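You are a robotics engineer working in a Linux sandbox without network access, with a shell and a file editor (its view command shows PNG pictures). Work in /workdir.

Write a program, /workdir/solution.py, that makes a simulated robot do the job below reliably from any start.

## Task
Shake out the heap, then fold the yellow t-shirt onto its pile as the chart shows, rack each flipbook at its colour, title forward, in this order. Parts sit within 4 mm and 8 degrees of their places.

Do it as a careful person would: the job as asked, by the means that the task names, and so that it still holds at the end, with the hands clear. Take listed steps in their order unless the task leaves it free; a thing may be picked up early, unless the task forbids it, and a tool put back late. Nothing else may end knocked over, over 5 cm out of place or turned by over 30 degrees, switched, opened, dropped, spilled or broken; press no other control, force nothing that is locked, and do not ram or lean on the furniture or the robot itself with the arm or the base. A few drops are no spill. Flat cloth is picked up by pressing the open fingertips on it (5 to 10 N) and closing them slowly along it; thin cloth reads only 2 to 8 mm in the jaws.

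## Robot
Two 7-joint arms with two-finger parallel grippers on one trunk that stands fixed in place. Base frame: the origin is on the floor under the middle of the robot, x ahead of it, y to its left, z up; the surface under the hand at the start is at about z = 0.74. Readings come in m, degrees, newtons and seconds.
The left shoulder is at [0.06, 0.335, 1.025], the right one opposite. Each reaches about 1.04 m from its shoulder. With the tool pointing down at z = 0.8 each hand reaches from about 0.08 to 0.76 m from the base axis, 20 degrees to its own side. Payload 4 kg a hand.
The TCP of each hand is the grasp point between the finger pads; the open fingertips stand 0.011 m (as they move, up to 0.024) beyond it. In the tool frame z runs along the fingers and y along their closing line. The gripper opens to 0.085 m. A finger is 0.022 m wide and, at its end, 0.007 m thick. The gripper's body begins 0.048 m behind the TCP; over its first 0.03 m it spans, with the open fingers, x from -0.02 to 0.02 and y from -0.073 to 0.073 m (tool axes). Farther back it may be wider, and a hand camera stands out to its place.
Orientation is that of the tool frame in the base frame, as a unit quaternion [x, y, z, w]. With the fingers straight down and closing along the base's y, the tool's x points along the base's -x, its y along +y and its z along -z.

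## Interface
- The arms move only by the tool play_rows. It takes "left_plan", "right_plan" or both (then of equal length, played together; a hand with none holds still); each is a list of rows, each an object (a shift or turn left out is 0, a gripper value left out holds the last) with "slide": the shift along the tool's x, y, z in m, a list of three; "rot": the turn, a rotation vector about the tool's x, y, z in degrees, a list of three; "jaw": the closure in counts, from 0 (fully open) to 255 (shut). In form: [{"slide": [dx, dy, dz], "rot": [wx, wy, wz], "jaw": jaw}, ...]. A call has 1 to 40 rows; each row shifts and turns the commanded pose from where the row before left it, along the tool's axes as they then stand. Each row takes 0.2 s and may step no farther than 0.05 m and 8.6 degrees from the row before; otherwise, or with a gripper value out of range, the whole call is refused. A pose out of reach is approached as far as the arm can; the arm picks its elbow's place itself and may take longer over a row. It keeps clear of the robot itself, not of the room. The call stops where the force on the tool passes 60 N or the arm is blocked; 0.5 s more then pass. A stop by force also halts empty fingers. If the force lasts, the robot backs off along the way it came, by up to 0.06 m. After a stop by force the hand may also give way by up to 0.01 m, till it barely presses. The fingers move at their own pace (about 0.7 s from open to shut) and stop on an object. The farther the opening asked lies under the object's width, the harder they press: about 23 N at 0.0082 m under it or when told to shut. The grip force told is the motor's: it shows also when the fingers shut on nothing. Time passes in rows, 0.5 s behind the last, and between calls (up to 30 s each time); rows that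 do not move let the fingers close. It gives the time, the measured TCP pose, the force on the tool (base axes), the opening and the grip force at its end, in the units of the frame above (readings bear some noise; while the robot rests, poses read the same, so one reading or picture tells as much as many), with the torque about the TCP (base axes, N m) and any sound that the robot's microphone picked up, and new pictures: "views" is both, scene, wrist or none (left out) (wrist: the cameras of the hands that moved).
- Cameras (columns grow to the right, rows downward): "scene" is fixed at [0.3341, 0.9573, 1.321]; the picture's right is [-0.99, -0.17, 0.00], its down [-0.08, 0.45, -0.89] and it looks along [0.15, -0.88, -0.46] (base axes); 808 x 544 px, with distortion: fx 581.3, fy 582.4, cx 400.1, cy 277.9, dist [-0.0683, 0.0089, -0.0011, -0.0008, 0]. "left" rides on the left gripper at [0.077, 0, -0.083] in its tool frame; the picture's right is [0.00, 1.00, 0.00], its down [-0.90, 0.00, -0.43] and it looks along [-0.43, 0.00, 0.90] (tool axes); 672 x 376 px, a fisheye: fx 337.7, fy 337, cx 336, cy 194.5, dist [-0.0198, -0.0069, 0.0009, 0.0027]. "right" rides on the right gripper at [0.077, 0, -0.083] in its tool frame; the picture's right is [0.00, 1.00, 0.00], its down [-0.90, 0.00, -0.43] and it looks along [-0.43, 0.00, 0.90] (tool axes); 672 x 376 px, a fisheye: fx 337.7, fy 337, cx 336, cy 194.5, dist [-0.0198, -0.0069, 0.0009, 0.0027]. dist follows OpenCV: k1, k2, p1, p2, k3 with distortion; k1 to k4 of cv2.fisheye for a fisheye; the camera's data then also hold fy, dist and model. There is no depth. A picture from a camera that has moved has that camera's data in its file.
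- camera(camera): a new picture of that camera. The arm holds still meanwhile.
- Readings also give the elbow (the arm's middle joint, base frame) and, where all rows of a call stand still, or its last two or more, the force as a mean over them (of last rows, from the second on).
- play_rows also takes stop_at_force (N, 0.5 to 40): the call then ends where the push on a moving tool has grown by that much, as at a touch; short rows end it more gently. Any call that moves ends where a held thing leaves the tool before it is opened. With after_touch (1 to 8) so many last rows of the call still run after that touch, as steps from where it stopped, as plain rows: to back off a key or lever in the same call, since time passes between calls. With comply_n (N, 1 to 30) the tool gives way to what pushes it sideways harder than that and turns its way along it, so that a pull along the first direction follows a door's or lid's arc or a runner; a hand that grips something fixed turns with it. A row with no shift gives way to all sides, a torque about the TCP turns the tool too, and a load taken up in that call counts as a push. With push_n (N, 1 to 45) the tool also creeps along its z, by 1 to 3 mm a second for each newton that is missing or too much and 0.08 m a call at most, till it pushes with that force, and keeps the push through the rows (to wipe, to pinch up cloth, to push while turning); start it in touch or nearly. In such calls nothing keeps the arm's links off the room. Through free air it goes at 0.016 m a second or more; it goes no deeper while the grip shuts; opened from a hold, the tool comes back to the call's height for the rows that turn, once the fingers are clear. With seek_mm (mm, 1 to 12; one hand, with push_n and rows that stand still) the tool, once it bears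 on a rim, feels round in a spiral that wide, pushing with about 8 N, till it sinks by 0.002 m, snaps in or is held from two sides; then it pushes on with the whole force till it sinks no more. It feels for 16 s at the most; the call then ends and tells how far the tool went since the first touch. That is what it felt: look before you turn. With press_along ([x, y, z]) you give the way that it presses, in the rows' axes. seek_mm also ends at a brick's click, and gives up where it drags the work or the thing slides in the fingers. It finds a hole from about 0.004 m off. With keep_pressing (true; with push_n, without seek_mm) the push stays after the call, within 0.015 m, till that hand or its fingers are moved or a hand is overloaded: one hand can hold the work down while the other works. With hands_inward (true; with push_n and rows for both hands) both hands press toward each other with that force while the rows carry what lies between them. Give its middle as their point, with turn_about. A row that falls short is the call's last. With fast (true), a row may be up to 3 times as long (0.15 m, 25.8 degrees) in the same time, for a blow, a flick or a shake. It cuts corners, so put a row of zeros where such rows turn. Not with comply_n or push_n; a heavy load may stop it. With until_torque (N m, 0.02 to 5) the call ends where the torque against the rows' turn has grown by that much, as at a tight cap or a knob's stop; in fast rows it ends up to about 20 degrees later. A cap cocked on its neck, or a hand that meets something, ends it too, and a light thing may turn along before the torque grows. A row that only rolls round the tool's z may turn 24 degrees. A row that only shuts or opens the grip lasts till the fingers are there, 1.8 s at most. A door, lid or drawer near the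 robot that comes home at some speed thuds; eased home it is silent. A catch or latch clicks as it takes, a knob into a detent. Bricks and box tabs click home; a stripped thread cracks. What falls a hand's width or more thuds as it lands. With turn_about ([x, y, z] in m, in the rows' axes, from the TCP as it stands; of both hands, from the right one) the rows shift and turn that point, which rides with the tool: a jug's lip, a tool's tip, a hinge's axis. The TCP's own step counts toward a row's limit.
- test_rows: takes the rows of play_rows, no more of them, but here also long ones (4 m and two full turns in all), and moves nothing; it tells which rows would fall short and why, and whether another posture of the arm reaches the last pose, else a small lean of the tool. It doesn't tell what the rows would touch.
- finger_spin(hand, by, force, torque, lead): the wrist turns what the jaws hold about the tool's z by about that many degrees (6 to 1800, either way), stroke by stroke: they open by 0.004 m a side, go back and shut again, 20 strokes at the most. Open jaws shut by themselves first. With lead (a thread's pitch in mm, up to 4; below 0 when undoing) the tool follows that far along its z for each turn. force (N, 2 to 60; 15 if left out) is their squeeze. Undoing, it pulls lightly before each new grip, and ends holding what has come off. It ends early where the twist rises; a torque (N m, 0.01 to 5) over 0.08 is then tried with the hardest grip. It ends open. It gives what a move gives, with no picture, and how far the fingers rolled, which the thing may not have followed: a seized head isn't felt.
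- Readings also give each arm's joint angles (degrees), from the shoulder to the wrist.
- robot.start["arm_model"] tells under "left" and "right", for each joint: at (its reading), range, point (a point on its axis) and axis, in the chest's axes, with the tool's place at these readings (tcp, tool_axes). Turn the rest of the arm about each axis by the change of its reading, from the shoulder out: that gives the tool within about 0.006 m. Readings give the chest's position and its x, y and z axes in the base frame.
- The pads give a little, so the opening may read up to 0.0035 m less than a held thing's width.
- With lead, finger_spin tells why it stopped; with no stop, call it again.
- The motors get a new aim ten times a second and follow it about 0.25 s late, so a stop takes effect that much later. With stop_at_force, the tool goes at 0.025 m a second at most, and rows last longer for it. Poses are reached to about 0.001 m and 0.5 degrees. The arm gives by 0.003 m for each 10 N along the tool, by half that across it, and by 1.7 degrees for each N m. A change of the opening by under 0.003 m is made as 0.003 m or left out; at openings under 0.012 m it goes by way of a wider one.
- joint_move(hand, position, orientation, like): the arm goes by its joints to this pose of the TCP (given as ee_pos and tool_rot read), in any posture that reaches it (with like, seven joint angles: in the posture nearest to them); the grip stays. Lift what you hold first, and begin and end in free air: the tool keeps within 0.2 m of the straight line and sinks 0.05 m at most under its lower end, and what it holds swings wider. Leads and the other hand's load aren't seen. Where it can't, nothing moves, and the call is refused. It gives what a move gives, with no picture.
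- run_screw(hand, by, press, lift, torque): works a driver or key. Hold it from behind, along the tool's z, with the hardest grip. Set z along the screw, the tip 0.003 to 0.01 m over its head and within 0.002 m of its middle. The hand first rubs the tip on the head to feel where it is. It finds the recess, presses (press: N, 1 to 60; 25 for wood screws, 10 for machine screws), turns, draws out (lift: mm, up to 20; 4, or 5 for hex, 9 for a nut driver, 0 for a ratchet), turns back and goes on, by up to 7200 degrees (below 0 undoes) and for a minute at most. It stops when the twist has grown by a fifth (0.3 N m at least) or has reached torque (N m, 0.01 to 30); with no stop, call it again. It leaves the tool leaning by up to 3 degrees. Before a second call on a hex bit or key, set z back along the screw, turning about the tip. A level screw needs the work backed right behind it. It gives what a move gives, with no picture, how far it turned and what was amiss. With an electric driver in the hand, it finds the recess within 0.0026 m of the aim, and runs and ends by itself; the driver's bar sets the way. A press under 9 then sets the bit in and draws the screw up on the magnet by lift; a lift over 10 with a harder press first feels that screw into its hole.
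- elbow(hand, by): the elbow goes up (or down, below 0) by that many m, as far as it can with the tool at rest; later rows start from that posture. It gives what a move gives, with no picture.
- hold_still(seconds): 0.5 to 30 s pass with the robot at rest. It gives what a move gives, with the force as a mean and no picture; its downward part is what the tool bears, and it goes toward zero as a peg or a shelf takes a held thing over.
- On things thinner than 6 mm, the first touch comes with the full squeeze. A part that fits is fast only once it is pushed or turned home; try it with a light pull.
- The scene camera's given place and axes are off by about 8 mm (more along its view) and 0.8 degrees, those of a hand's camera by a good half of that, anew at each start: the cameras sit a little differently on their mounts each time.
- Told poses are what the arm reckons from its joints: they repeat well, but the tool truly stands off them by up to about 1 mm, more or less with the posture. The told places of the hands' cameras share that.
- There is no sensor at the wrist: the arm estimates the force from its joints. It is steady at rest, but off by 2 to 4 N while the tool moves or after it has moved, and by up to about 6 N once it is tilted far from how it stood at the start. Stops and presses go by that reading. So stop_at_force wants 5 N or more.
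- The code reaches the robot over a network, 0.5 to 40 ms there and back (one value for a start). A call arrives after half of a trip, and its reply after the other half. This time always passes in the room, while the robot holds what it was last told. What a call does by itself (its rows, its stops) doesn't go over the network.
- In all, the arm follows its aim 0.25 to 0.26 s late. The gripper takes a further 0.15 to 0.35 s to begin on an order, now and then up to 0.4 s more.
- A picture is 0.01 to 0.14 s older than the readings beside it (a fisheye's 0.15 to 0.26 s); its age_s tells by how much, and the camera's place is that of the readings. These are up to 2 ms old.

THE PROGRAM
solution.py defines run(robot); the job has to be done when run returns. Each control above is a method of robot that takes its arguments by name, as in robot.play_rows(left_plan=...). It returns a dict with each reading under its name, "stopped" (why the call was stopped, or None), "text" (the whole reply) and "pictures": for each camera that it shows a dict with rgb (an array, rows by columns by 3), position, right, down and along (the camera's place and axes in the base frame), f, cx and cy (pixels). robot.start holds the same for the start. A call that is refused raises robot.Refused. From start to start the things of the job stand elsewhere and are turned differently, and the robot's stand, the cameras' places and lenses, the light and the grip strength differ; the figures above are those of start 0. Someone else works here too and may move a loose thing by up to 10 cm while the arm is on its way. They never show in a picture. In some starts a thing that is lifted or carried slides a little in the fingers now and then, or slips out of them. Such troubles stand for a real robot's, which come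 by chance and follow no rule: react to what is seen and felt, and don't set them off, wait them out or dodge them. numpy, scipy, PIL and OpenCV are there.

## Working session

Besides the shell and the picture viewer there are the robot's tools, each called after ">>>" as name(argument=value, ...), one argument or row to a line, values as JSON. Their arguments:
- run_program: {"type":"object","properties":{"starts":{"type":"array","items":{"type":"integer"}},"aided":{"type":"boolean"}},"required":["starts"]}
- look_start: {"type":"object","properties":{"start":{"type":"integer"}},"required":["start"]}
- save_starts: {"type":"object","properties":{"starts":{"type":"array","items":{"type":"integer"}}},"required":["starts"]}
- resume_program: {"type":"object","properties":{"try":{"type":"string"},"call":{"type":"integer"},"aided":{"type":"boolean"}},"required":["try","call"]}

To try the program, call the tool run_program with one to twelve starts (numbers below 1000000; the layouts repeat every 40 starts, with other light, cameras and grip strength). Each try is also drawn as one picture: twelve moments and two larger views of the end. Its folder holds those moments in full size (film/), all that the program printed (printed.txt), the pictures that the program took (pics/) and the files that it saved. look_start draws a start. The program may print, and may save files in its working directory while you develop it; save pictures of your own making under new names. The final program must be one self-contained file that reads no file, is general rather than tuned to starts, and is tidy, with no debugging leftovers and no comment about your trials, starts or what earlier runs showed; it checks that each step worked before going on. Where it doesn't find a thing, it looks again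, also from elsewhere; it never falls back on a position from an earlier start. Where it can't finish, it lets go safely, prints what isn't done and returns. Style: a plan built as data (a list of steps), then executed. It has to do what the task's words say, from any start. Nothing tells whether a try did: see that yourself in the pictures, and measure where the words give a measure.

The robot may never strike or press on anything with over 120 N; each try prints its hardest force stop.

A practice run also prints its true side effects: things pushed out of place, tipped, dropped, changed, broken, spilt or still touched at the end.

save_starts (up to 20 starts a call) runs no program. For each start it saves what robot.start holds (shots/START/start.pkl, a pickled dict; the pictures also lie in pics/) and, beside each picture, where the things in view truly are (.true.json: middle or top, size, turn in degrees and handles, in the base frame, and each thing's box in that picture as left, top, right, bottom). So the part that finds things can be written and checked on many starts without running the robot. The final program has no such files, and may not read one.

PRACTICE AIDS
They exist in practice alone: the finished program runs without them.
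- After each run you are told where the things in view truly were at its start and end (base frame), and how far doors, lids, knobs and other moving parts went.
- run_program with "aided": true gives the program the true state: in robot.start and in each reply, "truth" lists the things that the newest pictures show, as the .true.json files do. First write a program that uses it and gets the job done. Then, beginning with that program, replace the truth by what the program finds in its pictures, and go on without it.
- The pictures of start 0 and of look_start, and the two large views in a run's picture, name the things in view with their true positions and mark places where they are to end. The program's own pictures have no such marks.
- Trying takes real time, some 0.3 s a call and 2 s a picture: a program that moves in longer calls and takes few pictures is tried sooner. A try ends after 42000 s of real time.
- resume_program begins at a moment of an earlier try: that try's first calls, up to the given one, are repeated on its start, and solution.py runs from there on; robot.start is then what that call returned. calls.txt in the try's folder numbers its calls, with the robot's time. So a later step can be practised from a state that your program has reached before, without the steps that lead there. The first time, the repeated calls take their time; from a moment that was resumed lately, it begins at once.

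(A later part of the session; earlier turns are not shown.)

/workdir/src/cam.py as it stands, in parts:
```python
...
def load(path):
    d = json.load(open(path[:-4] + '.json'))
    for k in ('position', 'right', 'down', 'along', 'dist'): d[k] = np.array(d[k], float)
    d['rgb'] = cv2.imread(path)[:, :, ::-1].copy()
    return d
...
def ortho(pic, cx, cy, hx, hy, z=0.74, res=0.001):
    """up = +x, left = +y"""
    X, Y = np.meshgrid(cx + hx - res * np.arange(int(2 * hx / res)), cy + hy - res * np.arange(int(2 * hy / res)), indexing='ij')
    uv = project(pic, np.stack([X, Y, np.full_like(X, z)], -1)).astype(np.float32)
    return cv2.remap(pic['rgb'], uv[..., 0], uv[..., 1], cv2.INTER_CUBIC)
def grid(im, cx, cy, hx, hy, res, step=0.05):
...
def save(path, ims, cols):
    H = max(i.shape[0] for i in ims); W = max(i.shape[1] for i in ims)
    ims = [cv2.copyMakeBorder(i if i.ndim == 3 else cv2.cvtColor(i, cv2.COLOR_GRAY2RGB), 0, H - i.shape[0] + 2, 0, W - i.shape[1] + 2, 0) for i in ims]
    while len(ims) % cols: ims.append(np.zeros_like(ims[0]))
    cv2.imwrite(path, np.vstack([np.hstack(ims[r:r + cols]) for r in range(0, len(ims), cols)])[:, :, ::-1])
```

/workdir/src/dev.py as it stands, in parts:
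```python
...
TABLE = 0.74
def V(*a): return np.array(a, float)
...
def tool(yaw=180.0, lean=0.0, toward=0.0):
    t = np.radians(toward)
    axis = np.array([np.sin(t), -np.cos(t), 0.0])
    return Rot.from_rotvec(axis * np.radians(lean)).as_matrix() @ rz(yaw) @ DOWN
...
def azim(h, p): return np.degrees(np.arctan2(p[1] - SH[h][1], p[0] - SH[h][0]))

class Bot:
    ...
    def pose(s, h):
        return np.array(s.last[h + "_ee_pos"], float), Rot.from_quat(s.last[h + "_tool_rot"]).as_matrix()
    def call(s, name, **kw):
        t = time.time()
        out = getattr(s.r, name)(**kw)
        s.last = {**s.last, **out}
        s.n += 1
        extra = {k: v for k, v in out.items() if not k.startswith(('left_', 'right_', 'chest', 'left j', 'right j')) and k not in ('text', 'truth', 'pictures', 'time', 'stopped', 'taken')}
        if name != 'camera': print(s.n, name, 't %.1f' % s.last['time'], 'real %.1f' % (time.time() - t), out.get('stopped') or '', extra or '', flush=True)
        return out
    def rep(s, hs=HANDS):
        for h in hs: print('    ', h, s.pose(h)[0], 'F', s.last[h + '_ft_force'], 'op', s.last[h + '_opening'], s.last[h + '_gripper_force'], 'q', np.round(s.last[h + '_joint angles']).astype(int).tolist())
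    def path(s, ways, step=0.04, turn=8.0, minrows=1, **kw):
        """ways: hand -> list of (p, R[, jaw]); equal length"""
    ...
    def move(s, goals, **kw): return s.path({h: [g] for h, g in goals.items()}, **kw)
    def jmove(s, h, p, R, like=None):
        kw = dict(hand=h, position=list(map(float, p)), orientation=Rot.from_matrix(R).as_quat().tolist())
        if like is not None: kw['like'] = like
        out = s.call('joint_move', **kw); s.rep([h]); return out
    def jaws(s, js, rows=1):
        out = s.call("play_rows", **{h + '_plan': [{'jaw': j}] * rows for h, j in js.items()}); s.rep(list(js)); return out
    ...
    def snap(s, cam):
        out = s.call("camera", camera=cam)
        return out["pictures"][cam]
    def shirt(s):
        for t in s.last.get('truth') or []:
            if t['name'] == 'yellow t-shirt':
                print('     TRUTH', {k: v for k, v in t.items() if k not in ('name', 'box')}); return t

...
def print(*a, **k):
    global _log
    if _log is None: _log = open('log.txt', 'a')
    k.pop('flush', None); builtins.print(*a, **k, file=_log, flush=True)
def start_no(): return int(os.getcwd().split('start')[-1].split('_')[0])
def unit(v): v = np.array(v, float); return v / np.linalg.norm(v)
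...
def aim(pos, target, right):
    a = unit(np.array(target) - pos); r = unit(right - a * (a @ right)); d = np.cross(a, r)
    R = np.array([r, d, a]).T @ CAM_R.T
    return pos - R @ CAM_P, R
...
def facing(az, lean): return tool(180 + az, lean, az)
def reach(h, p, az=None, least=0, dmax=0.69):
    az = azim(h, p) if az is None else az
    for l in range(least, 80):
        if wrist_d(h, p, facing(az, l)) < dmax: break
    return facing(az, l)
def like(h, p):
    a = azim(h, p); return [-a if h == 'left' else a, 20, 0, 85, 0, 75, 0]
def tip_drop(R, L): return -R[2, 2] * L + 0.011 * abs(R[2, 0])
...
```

View /workdir/tmp/a.png

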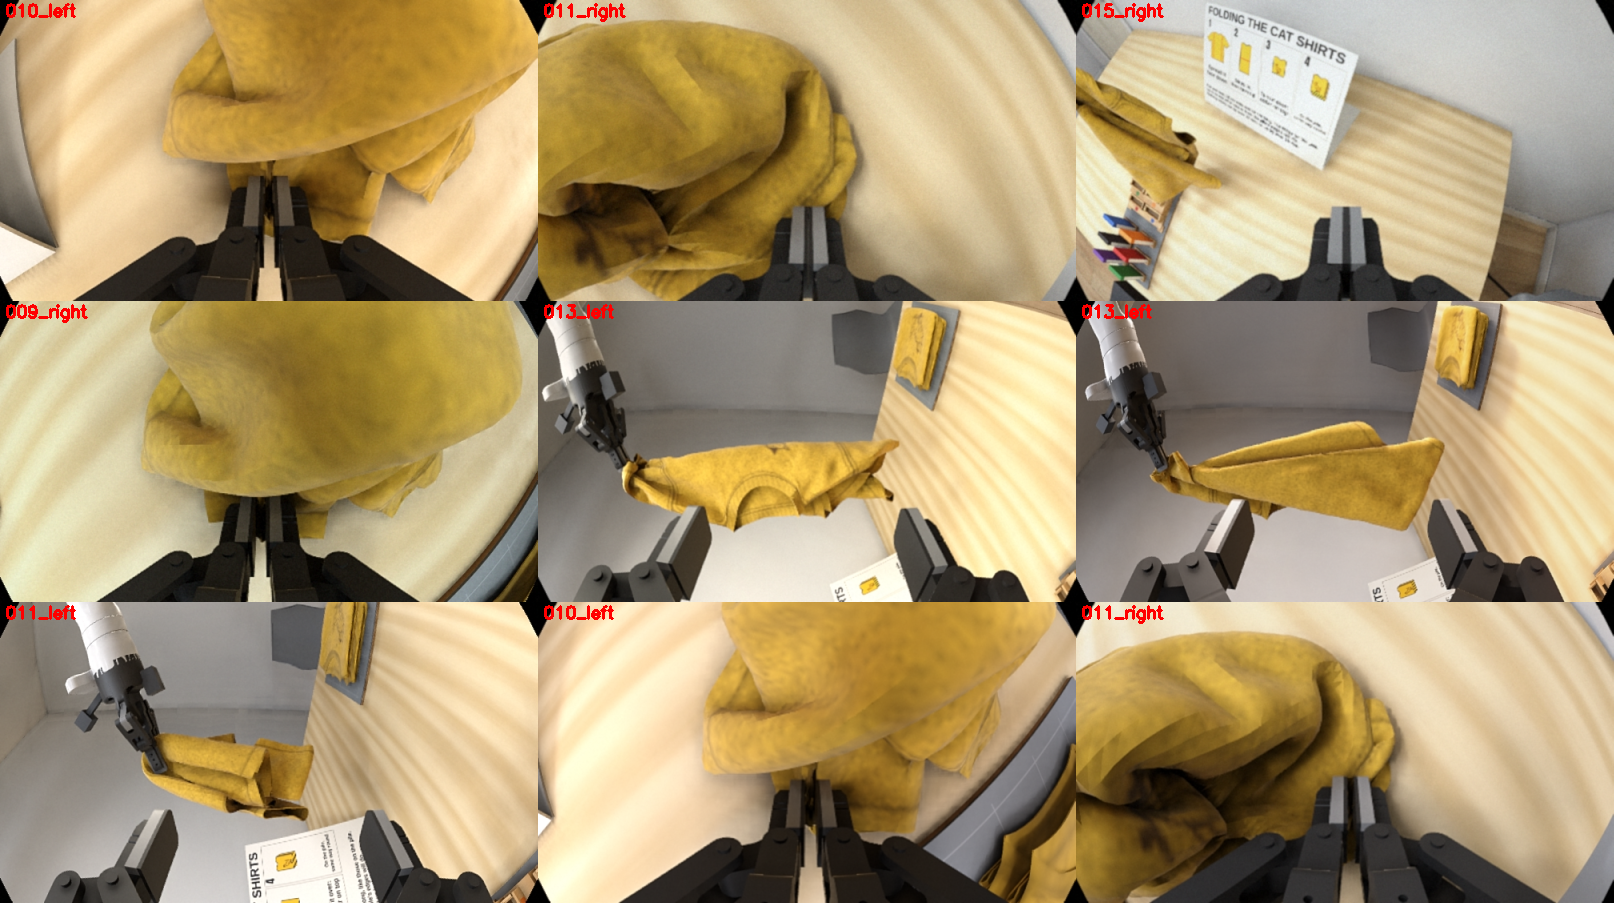

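```bash
cd /workdir
cat > tmp/o3.py <<'E'
import sys; sys.path.insert(0,'/workdir/src')
from cam import *
import glob,pickle
ims=[]
for s in [1,4,7,8,18,37]:
    T={t['name']:t for t in json.load(open(f'shots/{s}/pics/000_scene.true.json'))['things']}
    k=T['sales rack board']['centre']
    a=(k[0]+0.2,k[1]-0.5,0.35,0.4)
    im=ortho(load(f'runs/006_start{s}/pics/006_right.png'),*a,res=0.002).astype(np.float32)+4
    im=cv2.GaussianBlur(im,(0,0),0.8)
    y=np.log(np.sqrt(im[...,0]*im[...,1])/im[...,2])
    tab=y[100:220,50:200]
    print(s,np.percentile(tab,[1,50,99]).round(2), np.percentile(y[y>np.median(tab)+0.4],[10,50,90]).round(2))
    y=y-np.median(tab)
    ims.append(cv2.applyColorMap(np.clip((y+0.3)/1.6*255,0,255).astype(np.uint8),cv2.COLORMAP_TURBO)[:,:,::-1])
save('tmp/a.png',ims,3)
E
python3 tmp/o3.py
```

```text
1 [0.03 0.23 0.34] [0.85 1.14 1.24]
4 [0.1  0.19 0.28] [0.79 1.12 1.22]
7 [0.21 0.32 0.4 ] [0.93 1.2  1.37]
8 [-0.01  0.19  0.28] [0.79 1.15 1.22]
18 [0.15 0.24 0.32] [0.86 1.18 1.26]
37 [0.17 0.25 0.33] [0.87 1.2  1.27]
```

View /workdir/tmp/a.png

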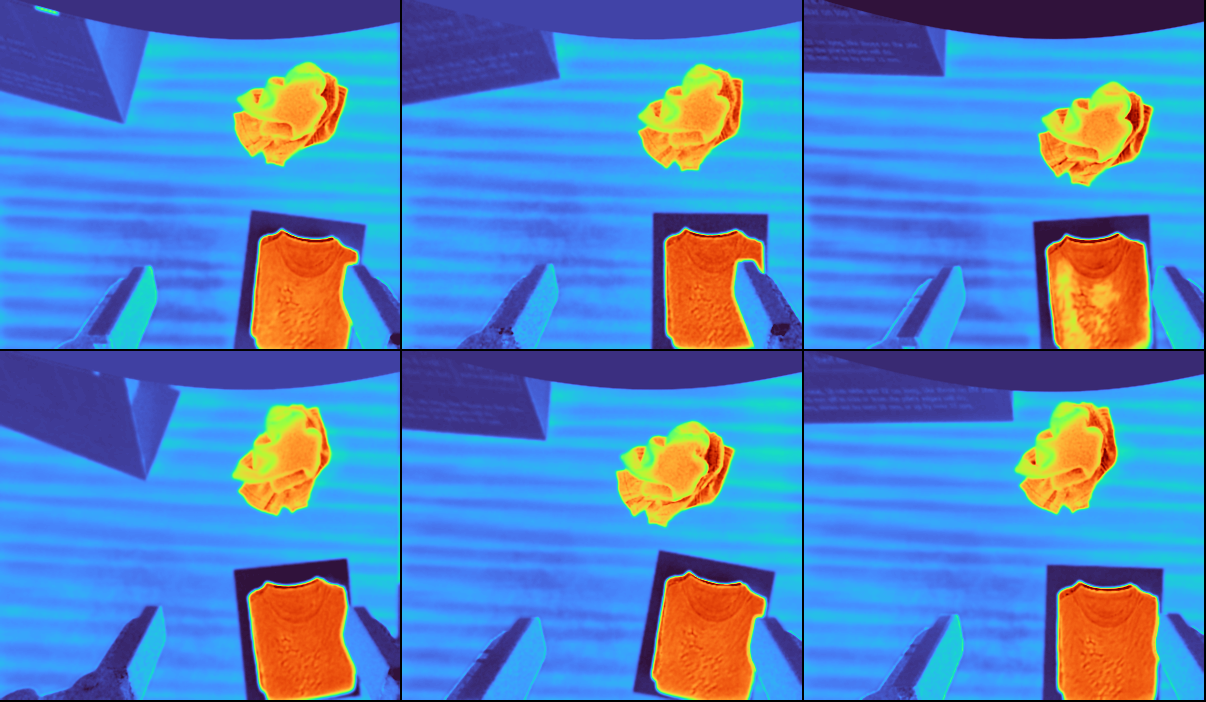

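```bash
cd /workdir; cat >> src/dev.py <<'E'

from cam import project, ortho
def cloth_mask(pic, a, res=0.002, z=0.743):
    im = cv2.GaussianBlur(ortho(pic, *a, z=z, res=res).astype(np.float32) + 4, (0, 0), 0.7)
    y = np.log(np.sqrt(im[..., 0] * im[..., 1]) / im[..., 2])
    lum = im.sum(2); tab = np.median(y[(lum > 250) & (y < 0.6) & (y > 0.05)])
    m = ((y > tab + 0.38) & (lum > 70)).astype(np.uint8)
    return cv2.morphologyEx(m, cv2.MORPH_OPEN, np.ones((3, 3), np.uint8))
def outline(pic, a, near, res=0.002):
    m = cloth_mask(pic, a, res)
    cs = [c[:, 0] for c in cv2.findContours(m, cv2.RETR_EXTERNAL, cv2.CHAIN_APPROX_NONE)[0] if cv2.contourArea(c) * res * res > 0.004]
    cs = [np.stack([a[0] + a[2] - c[:, 1] * res, a[1] + a[3] - c[:, 0] * res], 1) for c in cs]
    return min(cs, key=lambda c: np.linalg.norm(c.mean(0) - near[:2]))
def pinch2(b, goals, v=0, z=TABLE):
    j0, force, rows, slide = [(150, 7, 8, 0), (150, 7, 1, 0), (150, 7, 8, 1), (175, 7, 3, 0), (150, 10, 4, 1), (120, 7, 3, 0)][v]
    def tcp(xy, R, up): 
        p = V(xy[0], xy[1], 0) - R[:, 2] * 0.022; p[2] = z + tip_drop(R, 0.022) + up; return p
    b.path({h: [(tcp(xy, R, 0.07), R, j0), (tcp(xy, R, 0.004), R)] for h, (xy, R) in goals.items()}, step=0.048)
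    plans = {h + '_plan': [{'jaw': j0}] * 2 + [{'jaw': int(j), 'slide': [0.0002 * slide * (-1) ** i, 0, 0]} for i, j in enumerate(np.linspace(j0, 255, rows + 1)[1:])] for h in goals}
    b.call('play_rows', push_n=force, **plans); b.rep(list(goals))
E
cat > solution.py <<'E'
import sys; sys.path.insert(0,'/workdir/src')
from dev import *
from dev import print
def run(robot):
    b = Bot(robot); S = start_no()
    v = {7: 0, 47: 1, 87: 2, 39: 3, 79: 4, 6: 5, 46: 1, 32: 2}[S]
    T = {t['name']: t for t in robot.start['truth']}
    h = T['yellow t-shirt']; c = V(*h['centre']); k = V(*T['sales rack board']['centre'])
    W = V(k[0] + 0.08, k[1] - 0.335, TABLE)
    sl, sr, neck = V(*h['own_corners'][2]), V(*h['own_corners'][3]), V(*h['neck'])
    pl = V(W[0] - 0.05, W[1] + 0.33, 1.1); pr = V(W[0] + 0.05, W[1] - 0.25, 1.05)
    b.jmove('left', pl, tool(180, 25, 0), like('left', pl))
    b.jmove('right', pr, tool(180, 25, 0), like('right', pr))
    gl = sl + 0.3 * (neck - sl); gl += 0.008 * unit(gl - c)
    Rr = reach('right', gl + V(0, 0, .02), az=-20, least=15)
    b.move({'right': (gl + V(0, 0, 0.16) - 0.03 * Rr[:, 2], Rr, 150)})
    pinch2(b, {'right': (gl, Rr)}, v)
    b.move({'right': (b.pose('right')[0] + V(0, 0, 0.02), Rr)})
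    b.jaws({'right': 255})
    top = W + V(0.1, -0.05, 0.58); Rt = facing(azim('right', top), 55); dn = V(0, 0, -0.05)
    b.path({'right': [(gl + V(0, 0, 0.25), Rr), (top, Rt)]}, step=0.048)
    b.path({'right': [(top - dn * 1.5, Rt), (top - dn * 1.5, Rt), (top + dn, Rt), (top + dn, Rt)] * 2}, step=0.14, fast=True)
    b.shirt()
    e0 = W + V(0.1, 0.16, 0.50); e1 = W + V(0.14, -0.30, 0.06); R1 = reach('right', e1, least=15)
    b.path({'right': [(e0, facing(azim('right', e0), 50)), (e1 + V(0, 0.1, 0.05), R1), (e1, R1)]}, step=0.04)
    view = aim(W + V(0.1, 0.12, 0.42), W + V(0.1, 0.05, 0), V(0, -1, 0))
    b.move({'left': view}, step=0.048)
    pic = b.snap('left'); b.shirt()
    o = outline(pic, (W[0] + 0.1, W[1], 0.3, 0.35), W)
    tip = o[np.argmax(np.linalg.norm(o - e1[:2], axis=1))]
    loc = o[np.linalg.norm(o - tip, axis=1) < 0.05]
    g = tip + 0.024 * unit(loc.mean(0) - tip); print('tip', tip, g)
    g = V(*g, TABLE); Rl = reach('left', g + V(0, 0, .02), least=10)
    pinch2(b, {'left': (g, Rl)}, v)
    p1, p2 = b.pose('left')[0], b.pose('right')[0]
    d = np.linalg.norm(p1 - p2) / 2 + 0.005; print('half', d)
    Rl2, Rr2 = facing(-10, 35), facing(10, 35)
    def both(x, z, Ra=Rl2, Rb=Rr2): return (W + V(x, d, z), Ra), (W + V(x, -d, z), Rb)
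    def two(ws, **kw): b.path({'left': [w[0] for w in ws], 'right': [w[1] for w in ws]}, **kw)
    two([((p1 + V(0, 0, 0.12), Rl), (p2 + V(0, 0, 0.1), R1)), both(0.2, 0.42)], step=0.048)
    b.snap('left'); b.shirt()
    two([both(0.2, 0.5), both(0.2, 0.5), both(0.2, 0.4), both(0.2, 0.4)] * 2, step=0.14, fast=True)
    two([both(0.24, 0.33), both(-0.05, 0.08, facing(-10, 15), facing(10, 15)), both(-0.12, 0.04, facing(-10, 10), facing(10, 10))])
    b.jaws({'left': 120, 'right': 120})
    b.move({'left': (b.pose('left')[0] + V(0, 0.1, 0.3), facing(0, 25)), 'right': aim(W + V(0.02, -0.02, 0.55), W + V(0.02, 0, 0), V(0, -1, 0))}, jaw=None) if 0 else None
    va = aim(W + V(0.0, -0.02, 0.58), W + V(0.0, 0, 0), V(0, -1, 0))
    b.path({'left': [(b.pose('left')[0] + V(0, 0, 0.1), b.pose('left')[1]), (W + V(-0.05, 0.4, 0.35), facing(0, 25), 0)], 'right': [(b.pose('right')[0] + V(0, 0, 0.1), b.pose('right')[1]), (*va, 0)]}, step=0.048)
    b.snap('right'); b.shirt()
    b.call('hold_still', seconds=1)
E
```

```text
(no output)
```

>>> run_program(
  starts=[7,47,87,39,79,6,46,32],
  aided=true,
)

```text
start 7: the program ran to its end; ended at 68 s after 22 calls; force stops 0; side effects: none; picture: runs/008_start7/film.png
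truly, at the start (base frame, m): yellow t-shirt middle [0.723, -0.424, 0.774], its own corners (two of the hem, then the upper outer ends) [[0.79, -0.439, 0.742], [0.736, -0.426, 0.741], [0.716, -0.326, 0.741], [0.763, -0.517, 0.745]], the middle of its top edge [0.635, -0.399, 0.742], 21% lying open; pocket flipbook middle [0.365, 0.213, 0.801], turned -90.0 degrees; pocket flipbook middle [0.42, 0.297, 0.801], turned -90.0 degrees; pocket flipbook middle [0.31, 0.213, 0.801], turned -90.0 degrees; pocket flipbook middle [0.42, 0.213, 0.801], turned -90.0 degrees; pocket flipbook middle [0.31, 0.297, 0.801], turned -90.0 degrees; pocket flipbook middle [0.365, 0.297, 0.801], turned -90.0 degrees; sales rack middle [0.533, 0.255, 0.781], turned -90.0 degrees; sales rack board middle [0.445, 0.255, 0.75], turned -90.0 degrees; folded yellow t-shirt middle [0.418, -0.429, 0.78], turned -85.0 degrees; folded yellow t-shirt middle [0.43, -0.422, 0.759], turned -88.0 degrees; shirt pile board middle [0.423, -0.424, 0.744], turned -87.0 degrees
truly, at the end (base frame, m): yellow t-shirt middle [0.496, -0.091, 0.747], its own corners (two of the hem, then the upper outer ends) [[0.693, 0.058, 0.742], [0.675, -0.254, 0.751], [0.414, -0.245, 0.761], [0.399, 0.123, 0.749]], the middle of its top edge [0.518, -0.089, 0.746], 67% lying open; pocket flipbook middle [0.365, 0.213, 0.801], turned -90.0 degrees; pocket flipbook middle [0.42, 0.297, 0.801], turned -90.0 degrees; pocket flipbook middle [0.31, 0.213, 0.801], turned -90.0 degrees; pocket flipbook middle [0.411, 0.213, 0.801], turned -90.0 degrees; pocket flipbook middle [0.31, 0.297, 0.801], turned -90.0 degrees; pocket flipbook middle [0.365, 0.297, 0.801], turned -90.0 degrees; sales rack middle [0.533, 0.255,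 0.781], turned -90.0 degrees; sales rack board middle [0.445, 0.255, 0.75], turned -90.0 degrees

start 47: the program ran to its end; ended at 61 s after 22 calls; force stops 0; side effects: none; picture: runs/008_start47/film.png
truly, at the start (base frame, m): yellow t-shirt middle [0.723, -0.424, 0.774], its own corners (two of the hem, then the upper outer ends) [[0.791, -0.438, 0.742], [0.736, -0.426, 0.741], [0.716, -0.326, 0.741], [0.763, -0.516, 0.745]], the middle of its top edge [0.635, -0.398, 0.742], 21% lying open; pocket flipbook middle [0.365, 0.213, 0.801], turned -90.0 degrees; pocket flipbook middle [0.42, 0.297, 0.801], turned -90.0 degrees; pocket flipbook middle [0.31, 0.213, 0.801], turned -90.0 degrees; pocket flipbook middle [0.42, 0.213, 0.801], turned -90.0 degrees; pocket flipbook middle [0.31, 0.297, 0.801], turned -90.0 degrees; pocket flipbook middle [0.365, 0.297, 0.801], turned -90.0 degrees; sales rack middle [0.533, 0.255, 0.781], turned -90.0 degrees; sales rack board middle [0.445, 0.255, 0.75], turned -90.0 degrees; folded yellow t-shirt middle [0.418, -0.429, 0.78], turned -85.0 degrees; folded yellow t-shirt middle [0.43, -0.422, 0.759], turned -88.0 degrees; shirt pile board middle [0.423, -0.424, 0.744], turned -87.0 degrees
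truly, at the end (base frame, m): yellow t-shirt middle [0.495, -0.088, 0.747], its own corners (two of the hem, then the upper outer ends) [[0.697, 0.053, 0.742], [0.669, -0.249, 0.753], [0.403, -0.248, 0.762], [0.405, 0.133, 0.741]], the middle of its top edge [0.517, -0.078, 0.746], 67% lying open; pocket flipbook middle [0.365, 0.213, 0.801], turned -90.0 degrees; pocket flipbook middle [0.42, 0.297, 0.801], turned -90.0 degrees; pocket flipbook middle [0.31, 0.213, 0.801], turned -90.0 degrees; pocket flipbook middle [0.411, 0.213, 0.801], turned -90.0 degrees; pocket flipbook middle [0.31, 0.297, 0.801], turned -90.0 degrees; pocket flipbook middle [0.365, 0.297, 0.801], turned -90.0 degrees; sales rack middle [0.533, 0.255, 0.781], turned -90.0 degrees; sales rack board middle [0.445, 0.255, 0.75], turned -90.0 degrees

start 87: the program ran to its end; ended at 62 s after 22 calls; force stops 0; side effects: none; picture: runs/008_start87/film.png
truly, at the start (base frame, m): yellow t-shirt middle [0.723, -0.424, 0.774], its own corners (two of the hem, then the upper outer ends) [[0.791, -0.438, 0.742], [0.736, -0.426, 0.741], [0.716, -0.326, 0.741], [0.763, -0.516, 0.745]], the middle of its top edge [0.635, -0.398, 0.742], 21% lying open; pocket flipbook middle [0.365, 0.213, 0.801], turned -90.0 degrees; pocket flipbook middle [0.42, 0.297, 0.801], turned -90.0 degrees; pocket flipbook middle [0.31, 0.213, 0.801], turned -90.0 degrees; pocket flipbook middle [0.42, 0.213, 0.801], turned -90.0 degrees; pocket flipbook middle [0.31, 0.297, 0.801], turned -90.0 degrees; pocket flipbook middle [0.365, 0.297, 0.801], turned -90.0 degrees; sales rack board middle [0.445, 0.255, 0.75], turned -90.0 degrees; sales rack middle [0.533, 0.255, 0.781], turned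 -90.0 degrees; folded yellow t-shirt middle [0.418, -0.429, 0.78], turned -85.0 degrees; folded yellow t-shirt middle [0.43, -0.422, 0.759], turned -88.0 degrees; shirt pile board middle [0.423, -0.424, 0.744], turned -87.0 degrees
truly, at the end (base frame, m): yellow t-shirt middle [0.495, -0.092, 0.747], its own corners (two of the hem, then the upper outer ends) [[0.697, 0.043, 0.742], [0.672, -0.262, 0.746], [0.399, -0.254, 0.755], [0.402, 0.13, 0.741]], the middle of its top edge [0.515, -0.082, 0.746], 68% lying open; pocket flipbook middle [0.365, 0.213, 0.801], turned -90.0 degrees; pocket flipbook middle [0.42, 0.297, 0.801], turned -90.0 degrees; pocket flipbook middle [0.31, 0.213, 0.801], turned -90.0 degrees; pocket flipbook middle [0.411, 0.213, 0.801], turned -90.0 degrees; pocket flipbook middle [0.31, 0.297, 0.801], turned -90.0 degrees; pocket flipbook middle [0.365, 0.297, 0.801], turned -90.0 degrees; sales rack middle [0.533, 0.255, 0.781], turned -90.0 degrees; sales rack board middle [0.445, 0.255, 0.75], turned -90.0 degrees

start 39: the program ran to its end; ended at 66 s after 22 calls; force stops 0; side effects: none; picture: runs/008_start39/film.png
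truly, at the start (base frame, m): yellow t-shirt middle [0.721, -0.231, 0.774], its own corners (two of the hem, then the upper outer ends) [[0.791, -0.231, 0.742], [0.735, -0.231, 0.741], [0.693, -0.137, 0.741], [0.781, -0.313, 0.745]], the middle of its top edge [0.63, -0.226, 0.742], 21% lying open; pocket flipbook middle [0.315, 0.363, 0.801], turned -90.0 degrees; pocket flipbook middle [0.37, 0.447, 0.801], turned -90.0 degrees; pocket flipbook middle [0.26, 0.363, 0.801], turned -90.0 degrees; pocket flipbook middle [0.37, 0.363, 0.801], turned -90.0 degrees; pocket flipbook middle [0.26, 0.447, 0.801], turned -90.0 degrees; pocket flipbook middle [0.315, 0.447, 0.801], turned -90.0 degrees; sales rack middle [0.483, 0.405, 0.781], turned -90.0 degrees; sales rack board middle [0.395, 0.405, 0.75], turned -90.0 degrees; folded yellow t-shirt middle [0.365, -0.252, 0.78], turned -83.0 degrees; folded yellow t-shirt middle [0.377, -0.243, 0.759], turned -86.0 degrees; shirt pile board middle [0.37, -0.247, 0.744], turned -85.0 degrees
truly, at the end (base frame, m): yellow t-shirt middle [0.457, 0.05, 0.747], its own corners (two of the hem, then the upper outer ends) [[0.359, 0.294, 0.756], [0.517, 0.086, 0.741], [0.351, -0.152, 0.758], [0.66, 0.176, 0.748]], the middle of its top edge [0.575, -0.073, 0.742], 67% lying open; pocket flipbook middle [0.313, 0.363, 0.801], turned -90.0 degrees; pocket flipbook middle [0.368, 0.447, 0.801], turned -90.0 degrees; pocket flipbook middle [0.258, 0.363, 0.801], turned -90.0 degrees; pocket flipbook middle [0.358, 0.363, 0.801], turned -90.0 degrees; pocket flipbook middle [0.258, 0.447, 0.801], turned -90.0 degrees; pocket flipbook middle [0.313, 0.447, 0.801], turned -90.0 degrees; sales rack middle [0.481, 0.404, 0.781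], turned -90.0 degrees; sales rack board middle [0.393, 0.404, 0.75], turned -90.0 degrees

start 79: the program ran to its end; ended at 63 s after 22 calls; force stops 0; side effects: none; picture: runs/008_start79/film.png
truly, at the start (base frame, m): yellow t-shirt middle [0.721, -0.231, 0.774], its own corners (two of the hem, then the upper outer ends) [[0.791, -0.231, 0.742], [0.735, -0.231, 0.741], [0.693, -0.137, 0.741], [0.781, -0.313, 0.745]], the middle of its top edge [0.63, -0.226, 0.742], 21% lying open; pocket flipbook middle [0.315, 0.363, 0.801], turned -90.0 degrees; pocket flipbook middle [0.37, 0.447, 0.801], turned -90.0 degrees; pocket flipbook middle [0.26, 0.363, 0.801], turned -90.0 degrees; pocket flipbook middle [0.37, 0.363, 0.801], turned -90.0 degrees; pocket flipbook middle [0.26, 0.447, 0.801], turned -90.0 degrees; pocket flipbook middle [0.315, 0.447, 0.801], turned -90.0 degrees; sales rack middle [0.483, 0.405, 0.781], turned -90.0 degrees; sales rack board middle [0.395, 0.405, 0.75], turned -90.0 degrees; folded yellow t-shirt middle [0.365, -0.252, 0.78], turned -83.0 degrees; folded yellow t-shirt middle [0.377, -0.243, 0.759], turned -86.0 degrees; shirt pile board middle [0.37, -0.247, 0.744], turned -85.0 degrees
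truly, at the end (base frame, m): yellow t-shirt middle [0.464, 0.05, 0.746], its own corners (two of the hem, then the upper outer ends) [[0.345, 0.294, 0.751], [0.538, 0.07, 0.742], [0.369, -0.111, 0.755], [0.658, 0.173, 0.747]], the middle of its top edge [0.588, -0.078, 0.742], 69% lying open; pocket flipbook middle [0.315, 0.363, 0.801], turned -90.0 degrees; pocket flipbook middle [0.37, 0.447, 0.801], turned -90.0 degrees; pocket flipbook middle [0.26, 0.363, 0.801], turned -90.0 degrees; pocket flipbook middle [0.37, 0.363, 0.801], turned -90.0 degrees; pocket flipbook middle [0.26, 0.447, 0.801], turned -90.0 degrees; pocket flipbook middle [0.315, 0.447, 0.801], turned -90.0 degrees; sales rack middle [0.483, 0.405, 0.781], turned -90.0 degrees; sales rack board middle [0.395, 0.405, 0.75], turned -90.0 degrees

start 6: the program ran to its end; ended at 70 s after 22 calls; force stops 0; side effects: none; picture: runs/008_start6/film.png
truly, at the start (base frame, m): yellow t-shirt middle [0.756, -0.337, 0.774], its own corners (two of the hem, then the upper outer ends) [[0.825, -0.34, 0.742], [0.77, -0.337, 0.741], [0.733, -0.242, 0.741], [0.812, -0.421, 0.745]], the middle of its top edge [0.665, -0.327, 0.742], 21% lying open; pocket flipbook middle [0.365, 0.313, 0.801], turned -90.0 degrees; pocket flipbook middle [0.42, 0.397, 0.801], turned -90.0 degrees; pocket flipbook middle [0.31, 0.313, 0.801], turned -90.0 degrees; pocket flipbook middle [0.42, 0.313, 0.801], turned -90.0 degrees; pocket flipbook middle [0.31, 0.397, 0.801], turned -90.0 degrees; pocket flipbook middle [0.365, 0.397, 0.801], turned -90.0 degrees; sales rack middle [0.533, 0.355, 0.781], turned -90.0 degrees; sales rack board middle [0.445, 0.355, 0.75], turned -90.0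 degrees; folded yellow t-shirt middle [0.438, -0.358, 0.78], turned -81.0 degrees; folded yellow t-shirt middle [0.449, -0.347, 0.759], turned -84.0 degrees; shirt pile board middle [0.442, -0.353, 0.744], turned -82.0 degrees
truly, at the end (base frame, m): yellow t-shirt middle [0.487, 0.008, 0.749], its own corners (two of the hem, then the upper outer ends) [[0.688, 0.149, 0.742], [0.664, -0.162, 0.753], [0.403, -0.151, 0.755], [0.424, 0.237, 0.745]], the middle of its top edge [0.412, 0.025, 0.741], 67% lying open; pocket flipbook middle [0.362, 0.313, 0.801], turned -90.0 degrees; pocket flipbook middle [0.418, 0.397, 0.801], turned -90.0 degrees; pocket flipbook middle [0.307, 0.313, 0.801], turned -90.0 degrees; pocket flipbook middle [0.408, 0.313, 0.801], turned -90.0 degrees; pocket flipbook middle [0.308, 0.397, 0.801], turned -90.0 degrees; pocket flipbook middle [0.363, 0.397, 0.801], turned -90.0 degrees; sales rack middle [0.531, 0.354, 0.781], turned -90.0 degrees; sales rack board middle [0.442, 0.355, 0.75], turned -90.0 degrees

start 46: the program ran to its end; ended at 63 s after 22 calls; force stops 0; side effects: none; picture: runs/008_start46/film.png
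truly, at the start (base frame, m): yellow t-shirt middle [0.756, -0.337, 0.774], its own corners (two of the hem, then the upper outer ends) [[0.825, -0.34, 0.742], [0.769, -0.337, 0.741], [0.733, -0.242, 0.741], [0.812, -0.422, 0.745]], the middle of its top edge [0.665, -0.327, 0.742], 21% lying open; pocket flipbook middle [0.365, 0.313, 0.801], turned -90.0 degrees; pocket flipbook middle [0.42, 0.397, 0.801], turned -90.0 degrees; pocket flipbook middle [0.31, 0.313, 0.801], turned -90.0 degrees; pocket flipbook middle [0.42, 0.313, 0.801], turned -90.0 degrees; pocket flipbook middle [0.31, 0.397, 0.801], turned -90.0 degrees; pocket flipbook middle [0.365, 0.397, 0.801], turned -90.0 degrees; sales rack middle [0.533, 0.355, 0.781], turned -90.0 degrees; sales rack board middle [0.445, 0.355, 0.75], turned -90.0 degrees; folded yellow t-shirt middle [0.438, -0.358, 0.78], turned -81.0 degrees; folded yellow t-shirt middle [0.449, -0.347, 0.759], turned -84.0 degrees; shirt pile board middle [0.442, -0.353, 0.744], turned -82.0 degrees
truly, at the end (base frame, m): yellow t-shirt middle [0.52, 0.001, 0.746], its own corners (two of the hem, then the upper outer ends) [[0.396, 0.239, 0.742], [0.604, 0.033, 0.741], [0.419, -0.157, 0.747], [0.711, 0.118, 0.749]], the middle of its top edge [0.636, -0.129, 0.742], 67% lying open; pocket flipbook middle [0.365, 0.313, 0.801], turned -90.0 degrees; pocket flipbook middle [0.42, 0.397, 0.801], turned -90.0 degrees; pocket flipbook middle [0.31, 0.313, 0.801], turned -90.0 degrees; pocket flipbook middle [0.42, 0.313, 0.801], turned -90.0 degrees; pocket flipbook middle [0.31, 0.397, 0.801], turned -90.0 degrees; pocket flipbook middle [0.365, 0.397, 0.801], turned -90.0 degrees; sales rack middle [0.533, 0.355, 0.781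], turned -90.0 degrees; sales rack board middle [0.445, 0.355, 0.75], turned -90.0 degrees

start 32: the program ran to its end; ended at 66 s after 22 calls; force stops 0; side effects: none; picture: runs/008_start32/film.png
truly, at the start (base frame, m): yellow t-shirt middle [0.763, -0.325, 0.774], its own corners (two of the hem, then the upper outer ends) [[0.832, -0.318, 0.742], [0.776, -0.323, 0.741], [0.726, -0.234, 0.741], [0.83, -0.4, 0.745]], the middle of its top edge [0.671, -0.329, 0.742], 21% lying open; pocket flipbook middle [0.365, 0.313, 0.801], turned -90.0 degrees; pocket flipbook middle [0.42, 0.397, 0.801], turned -90.0 degrees; pocket flipbook middle [0.31, 0.313, 0.801], turned -90.0 degrees; pocket flipbook middle [0.42, 0.313, 0.801], turned -90.0 degrees; pocket flipbook middle [0.31, 0.397, 0.801], turned -90.0 degrees; pocket flipbook middle [0.365, 0.397, 0.801], turned -90.0 degrees; sales rack middle [0.533, 0.355, 0.781], turned -90.0 degrees; sales rack board middle [0.445, 0.355, 0.75], turned -90.0 degrees; folded yellow t-shirt middle [0.44, -0.372, 0.78], turned -76.0 degrees; folded yellow t-shirt middle [0.451, -0.36, 0.759], turned -79.0 degrees; shirt pile board middle [0.444, -0.366, 0.744], turned -78.0 degrees
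truly, at the end (base frame, m): yellow t-shirt middle [0.5, 0.009, 0.747], its own corners (two of the hem, then the upper outer ends) [[0.711, 0.142, 0.742], [0.675, -0.155, 0.747], [0.401, -0.152, 0.752], [0.412, 0.24, 0.753]], the middle of its top edge [0.503, 0.027, 0.746], 69% lying open; pocket flipbook middle [0.363, 0.313, 0.801], turned -90.0 degrees; pocket flipbook middle [0.419, 0.397, 0.801], turned -90.0 degrees; pocket flipbook middle [0.308, 0.313, 0.801], turned -90.0 degrees; pocket flipbook middle [0.409, 0.313, 0.801], turned -90.0 degrees; pocket flipbook middle [0.309, 0.397, 0.801], turned -90.0 degrees; pocket flipbook middle [0.363, 0.397, 0.801], turned -90.0 degrees; sales rack middle [0.532, 0.354, 0.781], turned -90.0 degrees; sales rack board middle [0.443, 0.354, 0.75], turned -90.0 degrees
```

```bash
cd /workdir; for s in 7 47 87 39 79 6 46 32; do echo == $s; awk '/^[0-9]+ /{printf "\n%s t%s r%s %s", $1,$4,$6,$7} /^     (left|right)/{match($0,/op [0-9.]+ [0-9.]+/); printf " | %s %s",substr($1,1,1),substr($0,RSTART+3,RLENGTH-3)} /SHORT/{printf " SHORT %.3f",$3}' runs/008_start$s/log.txt | tail -n +6 | tr '\n' ';'; echo; done
```

```text
== 7
5 t23.8 r169.0  | r 0.0026 41.1;6 t24.5 r38.4  | r 0.0026 40.2 SHORT 0.007;7 t25.2 r50.5  | r 0.0026 40.7;8 t28.6 r137.8  | r 0.0026 40.8;9 t31.8 r88.9  | r 0.0026 41.5;10 t36.9 r126.7  | r 0.0026 41.0;11 t39.4 r68.0  | l 0.0851 0.1;13 t41.4 r55.5  | l 0.0347 1.4;14 t50.3 r504.9  | l 0.0059 10.8;15 t53.6 r198.3  | l 0.0059 9.5 | r 0.0026 40.5 SHORT 0.007;17 t57.7 r198.8  | l 0.0059 9.7 | r 0.0026 41.0;18 t61.5 r116.3  | l 0.0059 10.0 | r 0.0026 40.3;19 t63.3 r42.4  | l 0.0449 0.0 | r 0.0449 0.1;20 t66.4 r18.1  | l 0.0848 0.0 | r 0.0848 0.1;22 t67.9 r2.4 
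== 47
5 t22.0 r85.0  | r 0.0032 23.0;6 t22.7 r38.9  | r 0.0032 22.7 SHORT 0.005;7 t23.5 r36.2  | r 0.0032 23.0;8 t26.8 r137.6  | r 0.0032 23.1;9 t30.1 r117.4  | r 0.0032 22.3;10 t35.5 r160.1  | r 0.0032 22.9;11 t38.0 r78.3  | l 0.0852 0.1;13 t40.8 r86.3  | l 0.0352 0.4;14 t42.7 r65.9  | l 0.0048 22.8;15 t46.0 r146.9  | l 0.0044 22.9 | r 0.0032 22.6 SHORT 0.006;17 t50.2 r197.4  | l 0.0044 23.0 | r 0.0032 22.7;18 t54.7 r244.1  | l 0.0044 23.0 | r 0.0032 22.3;19 t56.2 r75.3  | l 0.0444 0.1 | r 0.0456 0.1;20 t59.9 r54.8  | l 0.0852 0.0 | r 0.0852 0.0;22 t61.5 r6.6 
== 87
5 t24.0 r161.4  | r 0.0031 22.9;6 t24.7 r36.2  | r 0.0031 22.3 SHORT 0.005;7 t25.4 r26.3  | r 0.0031 22.8;8 t28.8 r124.9  | r 0.0031 22.8;9 t32.0 r80.4  | r 0.0031 22.9;10 t37.2 r128.4  | r 0.0031 22.4;11 t39.7 r61.3  | l 0.0853 0.0;13 t41.6 r49.2  | l 0.0356 1.0;14 t45.4 r105.2  | l 0.0039 22.9;15 t48.7 r172.1  | l 0.0039 22.9 | r 0.0031 22.9 SHORT 0.006;17 t52.0 r171.3  | l 0.0039 22.9 | r 0.0031 23.1;18 t55.7 r209.7  | l 0.0036 22.6 | r 0.0031 22.1;19 t57.6 r94.2  | l 0.0447 0.0 | r 0.0455 0.0;20 t60.7 r65.1  | l 0.0848 0.0 | r 0.0853 0.0;22 t62.2 r6.4 
== 39
5 t28.8 r348.4  | r 0.0032 11.3;6 t29.5 r37.7  | r 0.0032 10.7 SHORT 0.006;7 t30.2 r28.4  | r 0.0032 10.9;8 t33.7 r94.3  | r 0.0032 10.3;9 t37.0 r79.8  | r 0.0032 10.3;10 t42.1 r133.1  | r 0.0032 10.3;11 t44.6 r66.8  | l 0.0852 0.3;13 t47.4 r114.4  | l 0.0268 0.1;14 t49.7 r119.9  | l 0.002 20.0;15 t53.0 r140.4  | l 0.002 20.5 | r 0.0032 10.2 SHORT 0.007;17 t55.8 r121.6  | l 0.002 20.5 | r 0.0032 11.1;18 t59.5 r176.0  | l 0.002 20.3 | r 0.0032 10.4 SHORT 0.014;19 t61.5 r110.5  | l 0.0444 0.2 | r 0.0456 0.0;20 t64.4 r38.7  | l 0.0848 0.1 | r 0.0852 0.1 SHORT 0.024;22 t66.0 r7.2 
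== 79
5 t24.1 r116.8  | r 0.0032 45.4;6 t25.6 r62.5  | r 0.0032 45.2 SHORT 0.010;7 t26.2 r19.1  | r 0.0032 44.7;8 t30.3 r165.5  | r 0.0032 45.0;9 t34.4 r140.2  | r 0.0032 44.4;10 t39.7 r139.3  | r 0.0032 44.3;11 t41.5 r47.2  | l 0.0851 0.0;13 t43.5 r59.1  | l 0.0352 0.5;14 t46.4 r87.8  | l 0.0032 30.1;15 t49.8 r187.2  | l 0.0032 30.5 | r 0.0032 44.6 SHORT 0.006;17 t53.4 r178.3  | l 0.0032 30.5 | r 0.0032 44.7;18 t57.3 r221.8  | l 0.0032 29.5 | r 0.0032 44.4;19 t58.6 r64.1  | l 0.0448 0.0 | r 0.0448 0.0;20 t61.7 r74.1  | l 0.0847 0.1 | r 0.0847 0.1;22 t63.2 r7.7 
== 6
5 t27.6 r316.0  | r 0.0043 5.9;6 t28.5 r36.9  | r 0.0043 5.0 SHORT 0.006;7 t29.2 r27.4  | r 0.0043 5.1;8 t32.5 r110.8  | r 0.0043 5.1;9 t35.9 r69.6  | r 0.0043 4.6;10 t41.0 r124.6  | r 0.0043 4.7;11 t42.7 r47.6  | l 0.0851 0.1;13 t45.0 r66.3  | l 0.0452 0.1;14 t52.5 r408.7  | l 0.0052 5.8;15 t55.0 r137.2  | l 0.0043 4.9 | r 0.0043 5.3 SHORT 0.006;17 t58.1 r138.1  | l 0.0043 5.0 | r 0.0043 5.2;18 t62.0 r174.4  | l 0.0049 5.4 | r 0.0043 5.2 SHORT 0.011;19 t64.8 r82.1  | l 0.0445 0.0 | r 0.0452 0.0;20 t68.5 r33.0  | l 0.0851 0.0 | r 0.0851 0.1 SHORT 0.025;22 t70.0 r3.9 
== 46
5 t22.6 r107.7  | r 0.0036 28.7;6 t23.4 r41.1  | r 0.0036 28.3 SHORT 0.005;7 t24.1 r31.5  | r 0.0036 28.6;8 t27.4 r139.1  | r 0.0032 28.9;9 t30.8 r122.0  | r 0.0032 29.0;10 t36.6 r166.8  | r 0.0032 28.7;11 t38.5 r55.4  | l 0.0852 0.2;13 t40.5 r55.9  | l 0.0352 0.0;14 t46.4 r258.4  | l 0.006 7.5;15 t49.8 r169.5  | l 0.0048 4.7 | r 0.0032 28.9 SHORT 0.007;17 t53.6 r169.8  | l 0.0048 4.4 | r 0.0032 28.5;18 t57.3 r169.3  | l 0.0048 4.7 | r 0.0032 28.6;19 t58.6 r56.1  | l 0.0448 0.0 | r 0.0448 0.1;20 t61.7 r45.1  | l 0.0848 0.0 | r 0.0848 0.0;22 t63.2 r5.6 
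== 32
5 t27.6 r343.6  | r 0.0041 5.5;6 t28.3 r31.4  | r 0.0041 5.4 SHORT 0.007;7 t29.1 r22.5  | r 0.0041 5.0;8 t32.4 r83.5  | r 0.0041 5.4;9 t35.9 r90.9  | r 0.0041 5.0;10 t41.0 r145.2  | r 0.0041 4.5;11 t42.8 r40.1  | l 0.0853 0.1;13 t44.8 r58.7  | l 0.0356 0.5;14 t49.1 r277.5  | l 0.0041 32.4;15 t51.7 r142.1  | l 0.0041 32.3 | r 0.0041 4.8 SHORT 0.005;17 t54.9 r156.3  | l 0.0041 31.8 | r 0.0041 4.8;18 t58.6 r183.1  | l 0.0041 31.9 | r 0.0041 5.1 SHORT 0.013;19 t61.4 r80.0  | l 0.0448 0.1 | r 0.0448 0.1;20 t64.3 r29.9  | l 0.0848 0.1 | r 0.0848 0.0 SHORT 0.024;22 t65.9 r5.7 
```

```bash
cd /workdir; cat > tmp/o4.py <<'E'
import sys; sys.path.insert(0,'/workdir/src')
from cam import *
import glob,pickle
def rack(s):
    T={t['name']:t for t in json.load(open(f'shots/{s%40}/pics/000_scene.true.json'))['things']}
    return T['sales rack board']['centre']
ims=[];im2=[]
for s in [7,47,87,39,79,6,46,32]:
    k=rack(s); a=(k[0]+0.1,k[1]-0.335,0.3,0.36)
    f=sorted(glob.glob(f'runs/008_start{s}/pics/*left.png'))[1]
    ims.append(grid(ortho(load(f),*a,res=0.0016),*a,0.0016,0.1))
    f=sorted(glob.glob(f'runs/008_start{s}/pics/*right.png'))[-1]
    im2.append(grid(ortho(load(f),*a,res=0.0016),*a,0.0016,0.1))
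save('tmp/a.png',ims[:4]+im2[:4]+ims[4:]+im2[4:],4)
E
python3 tmp/o4.py
```

```text
(no output)
```

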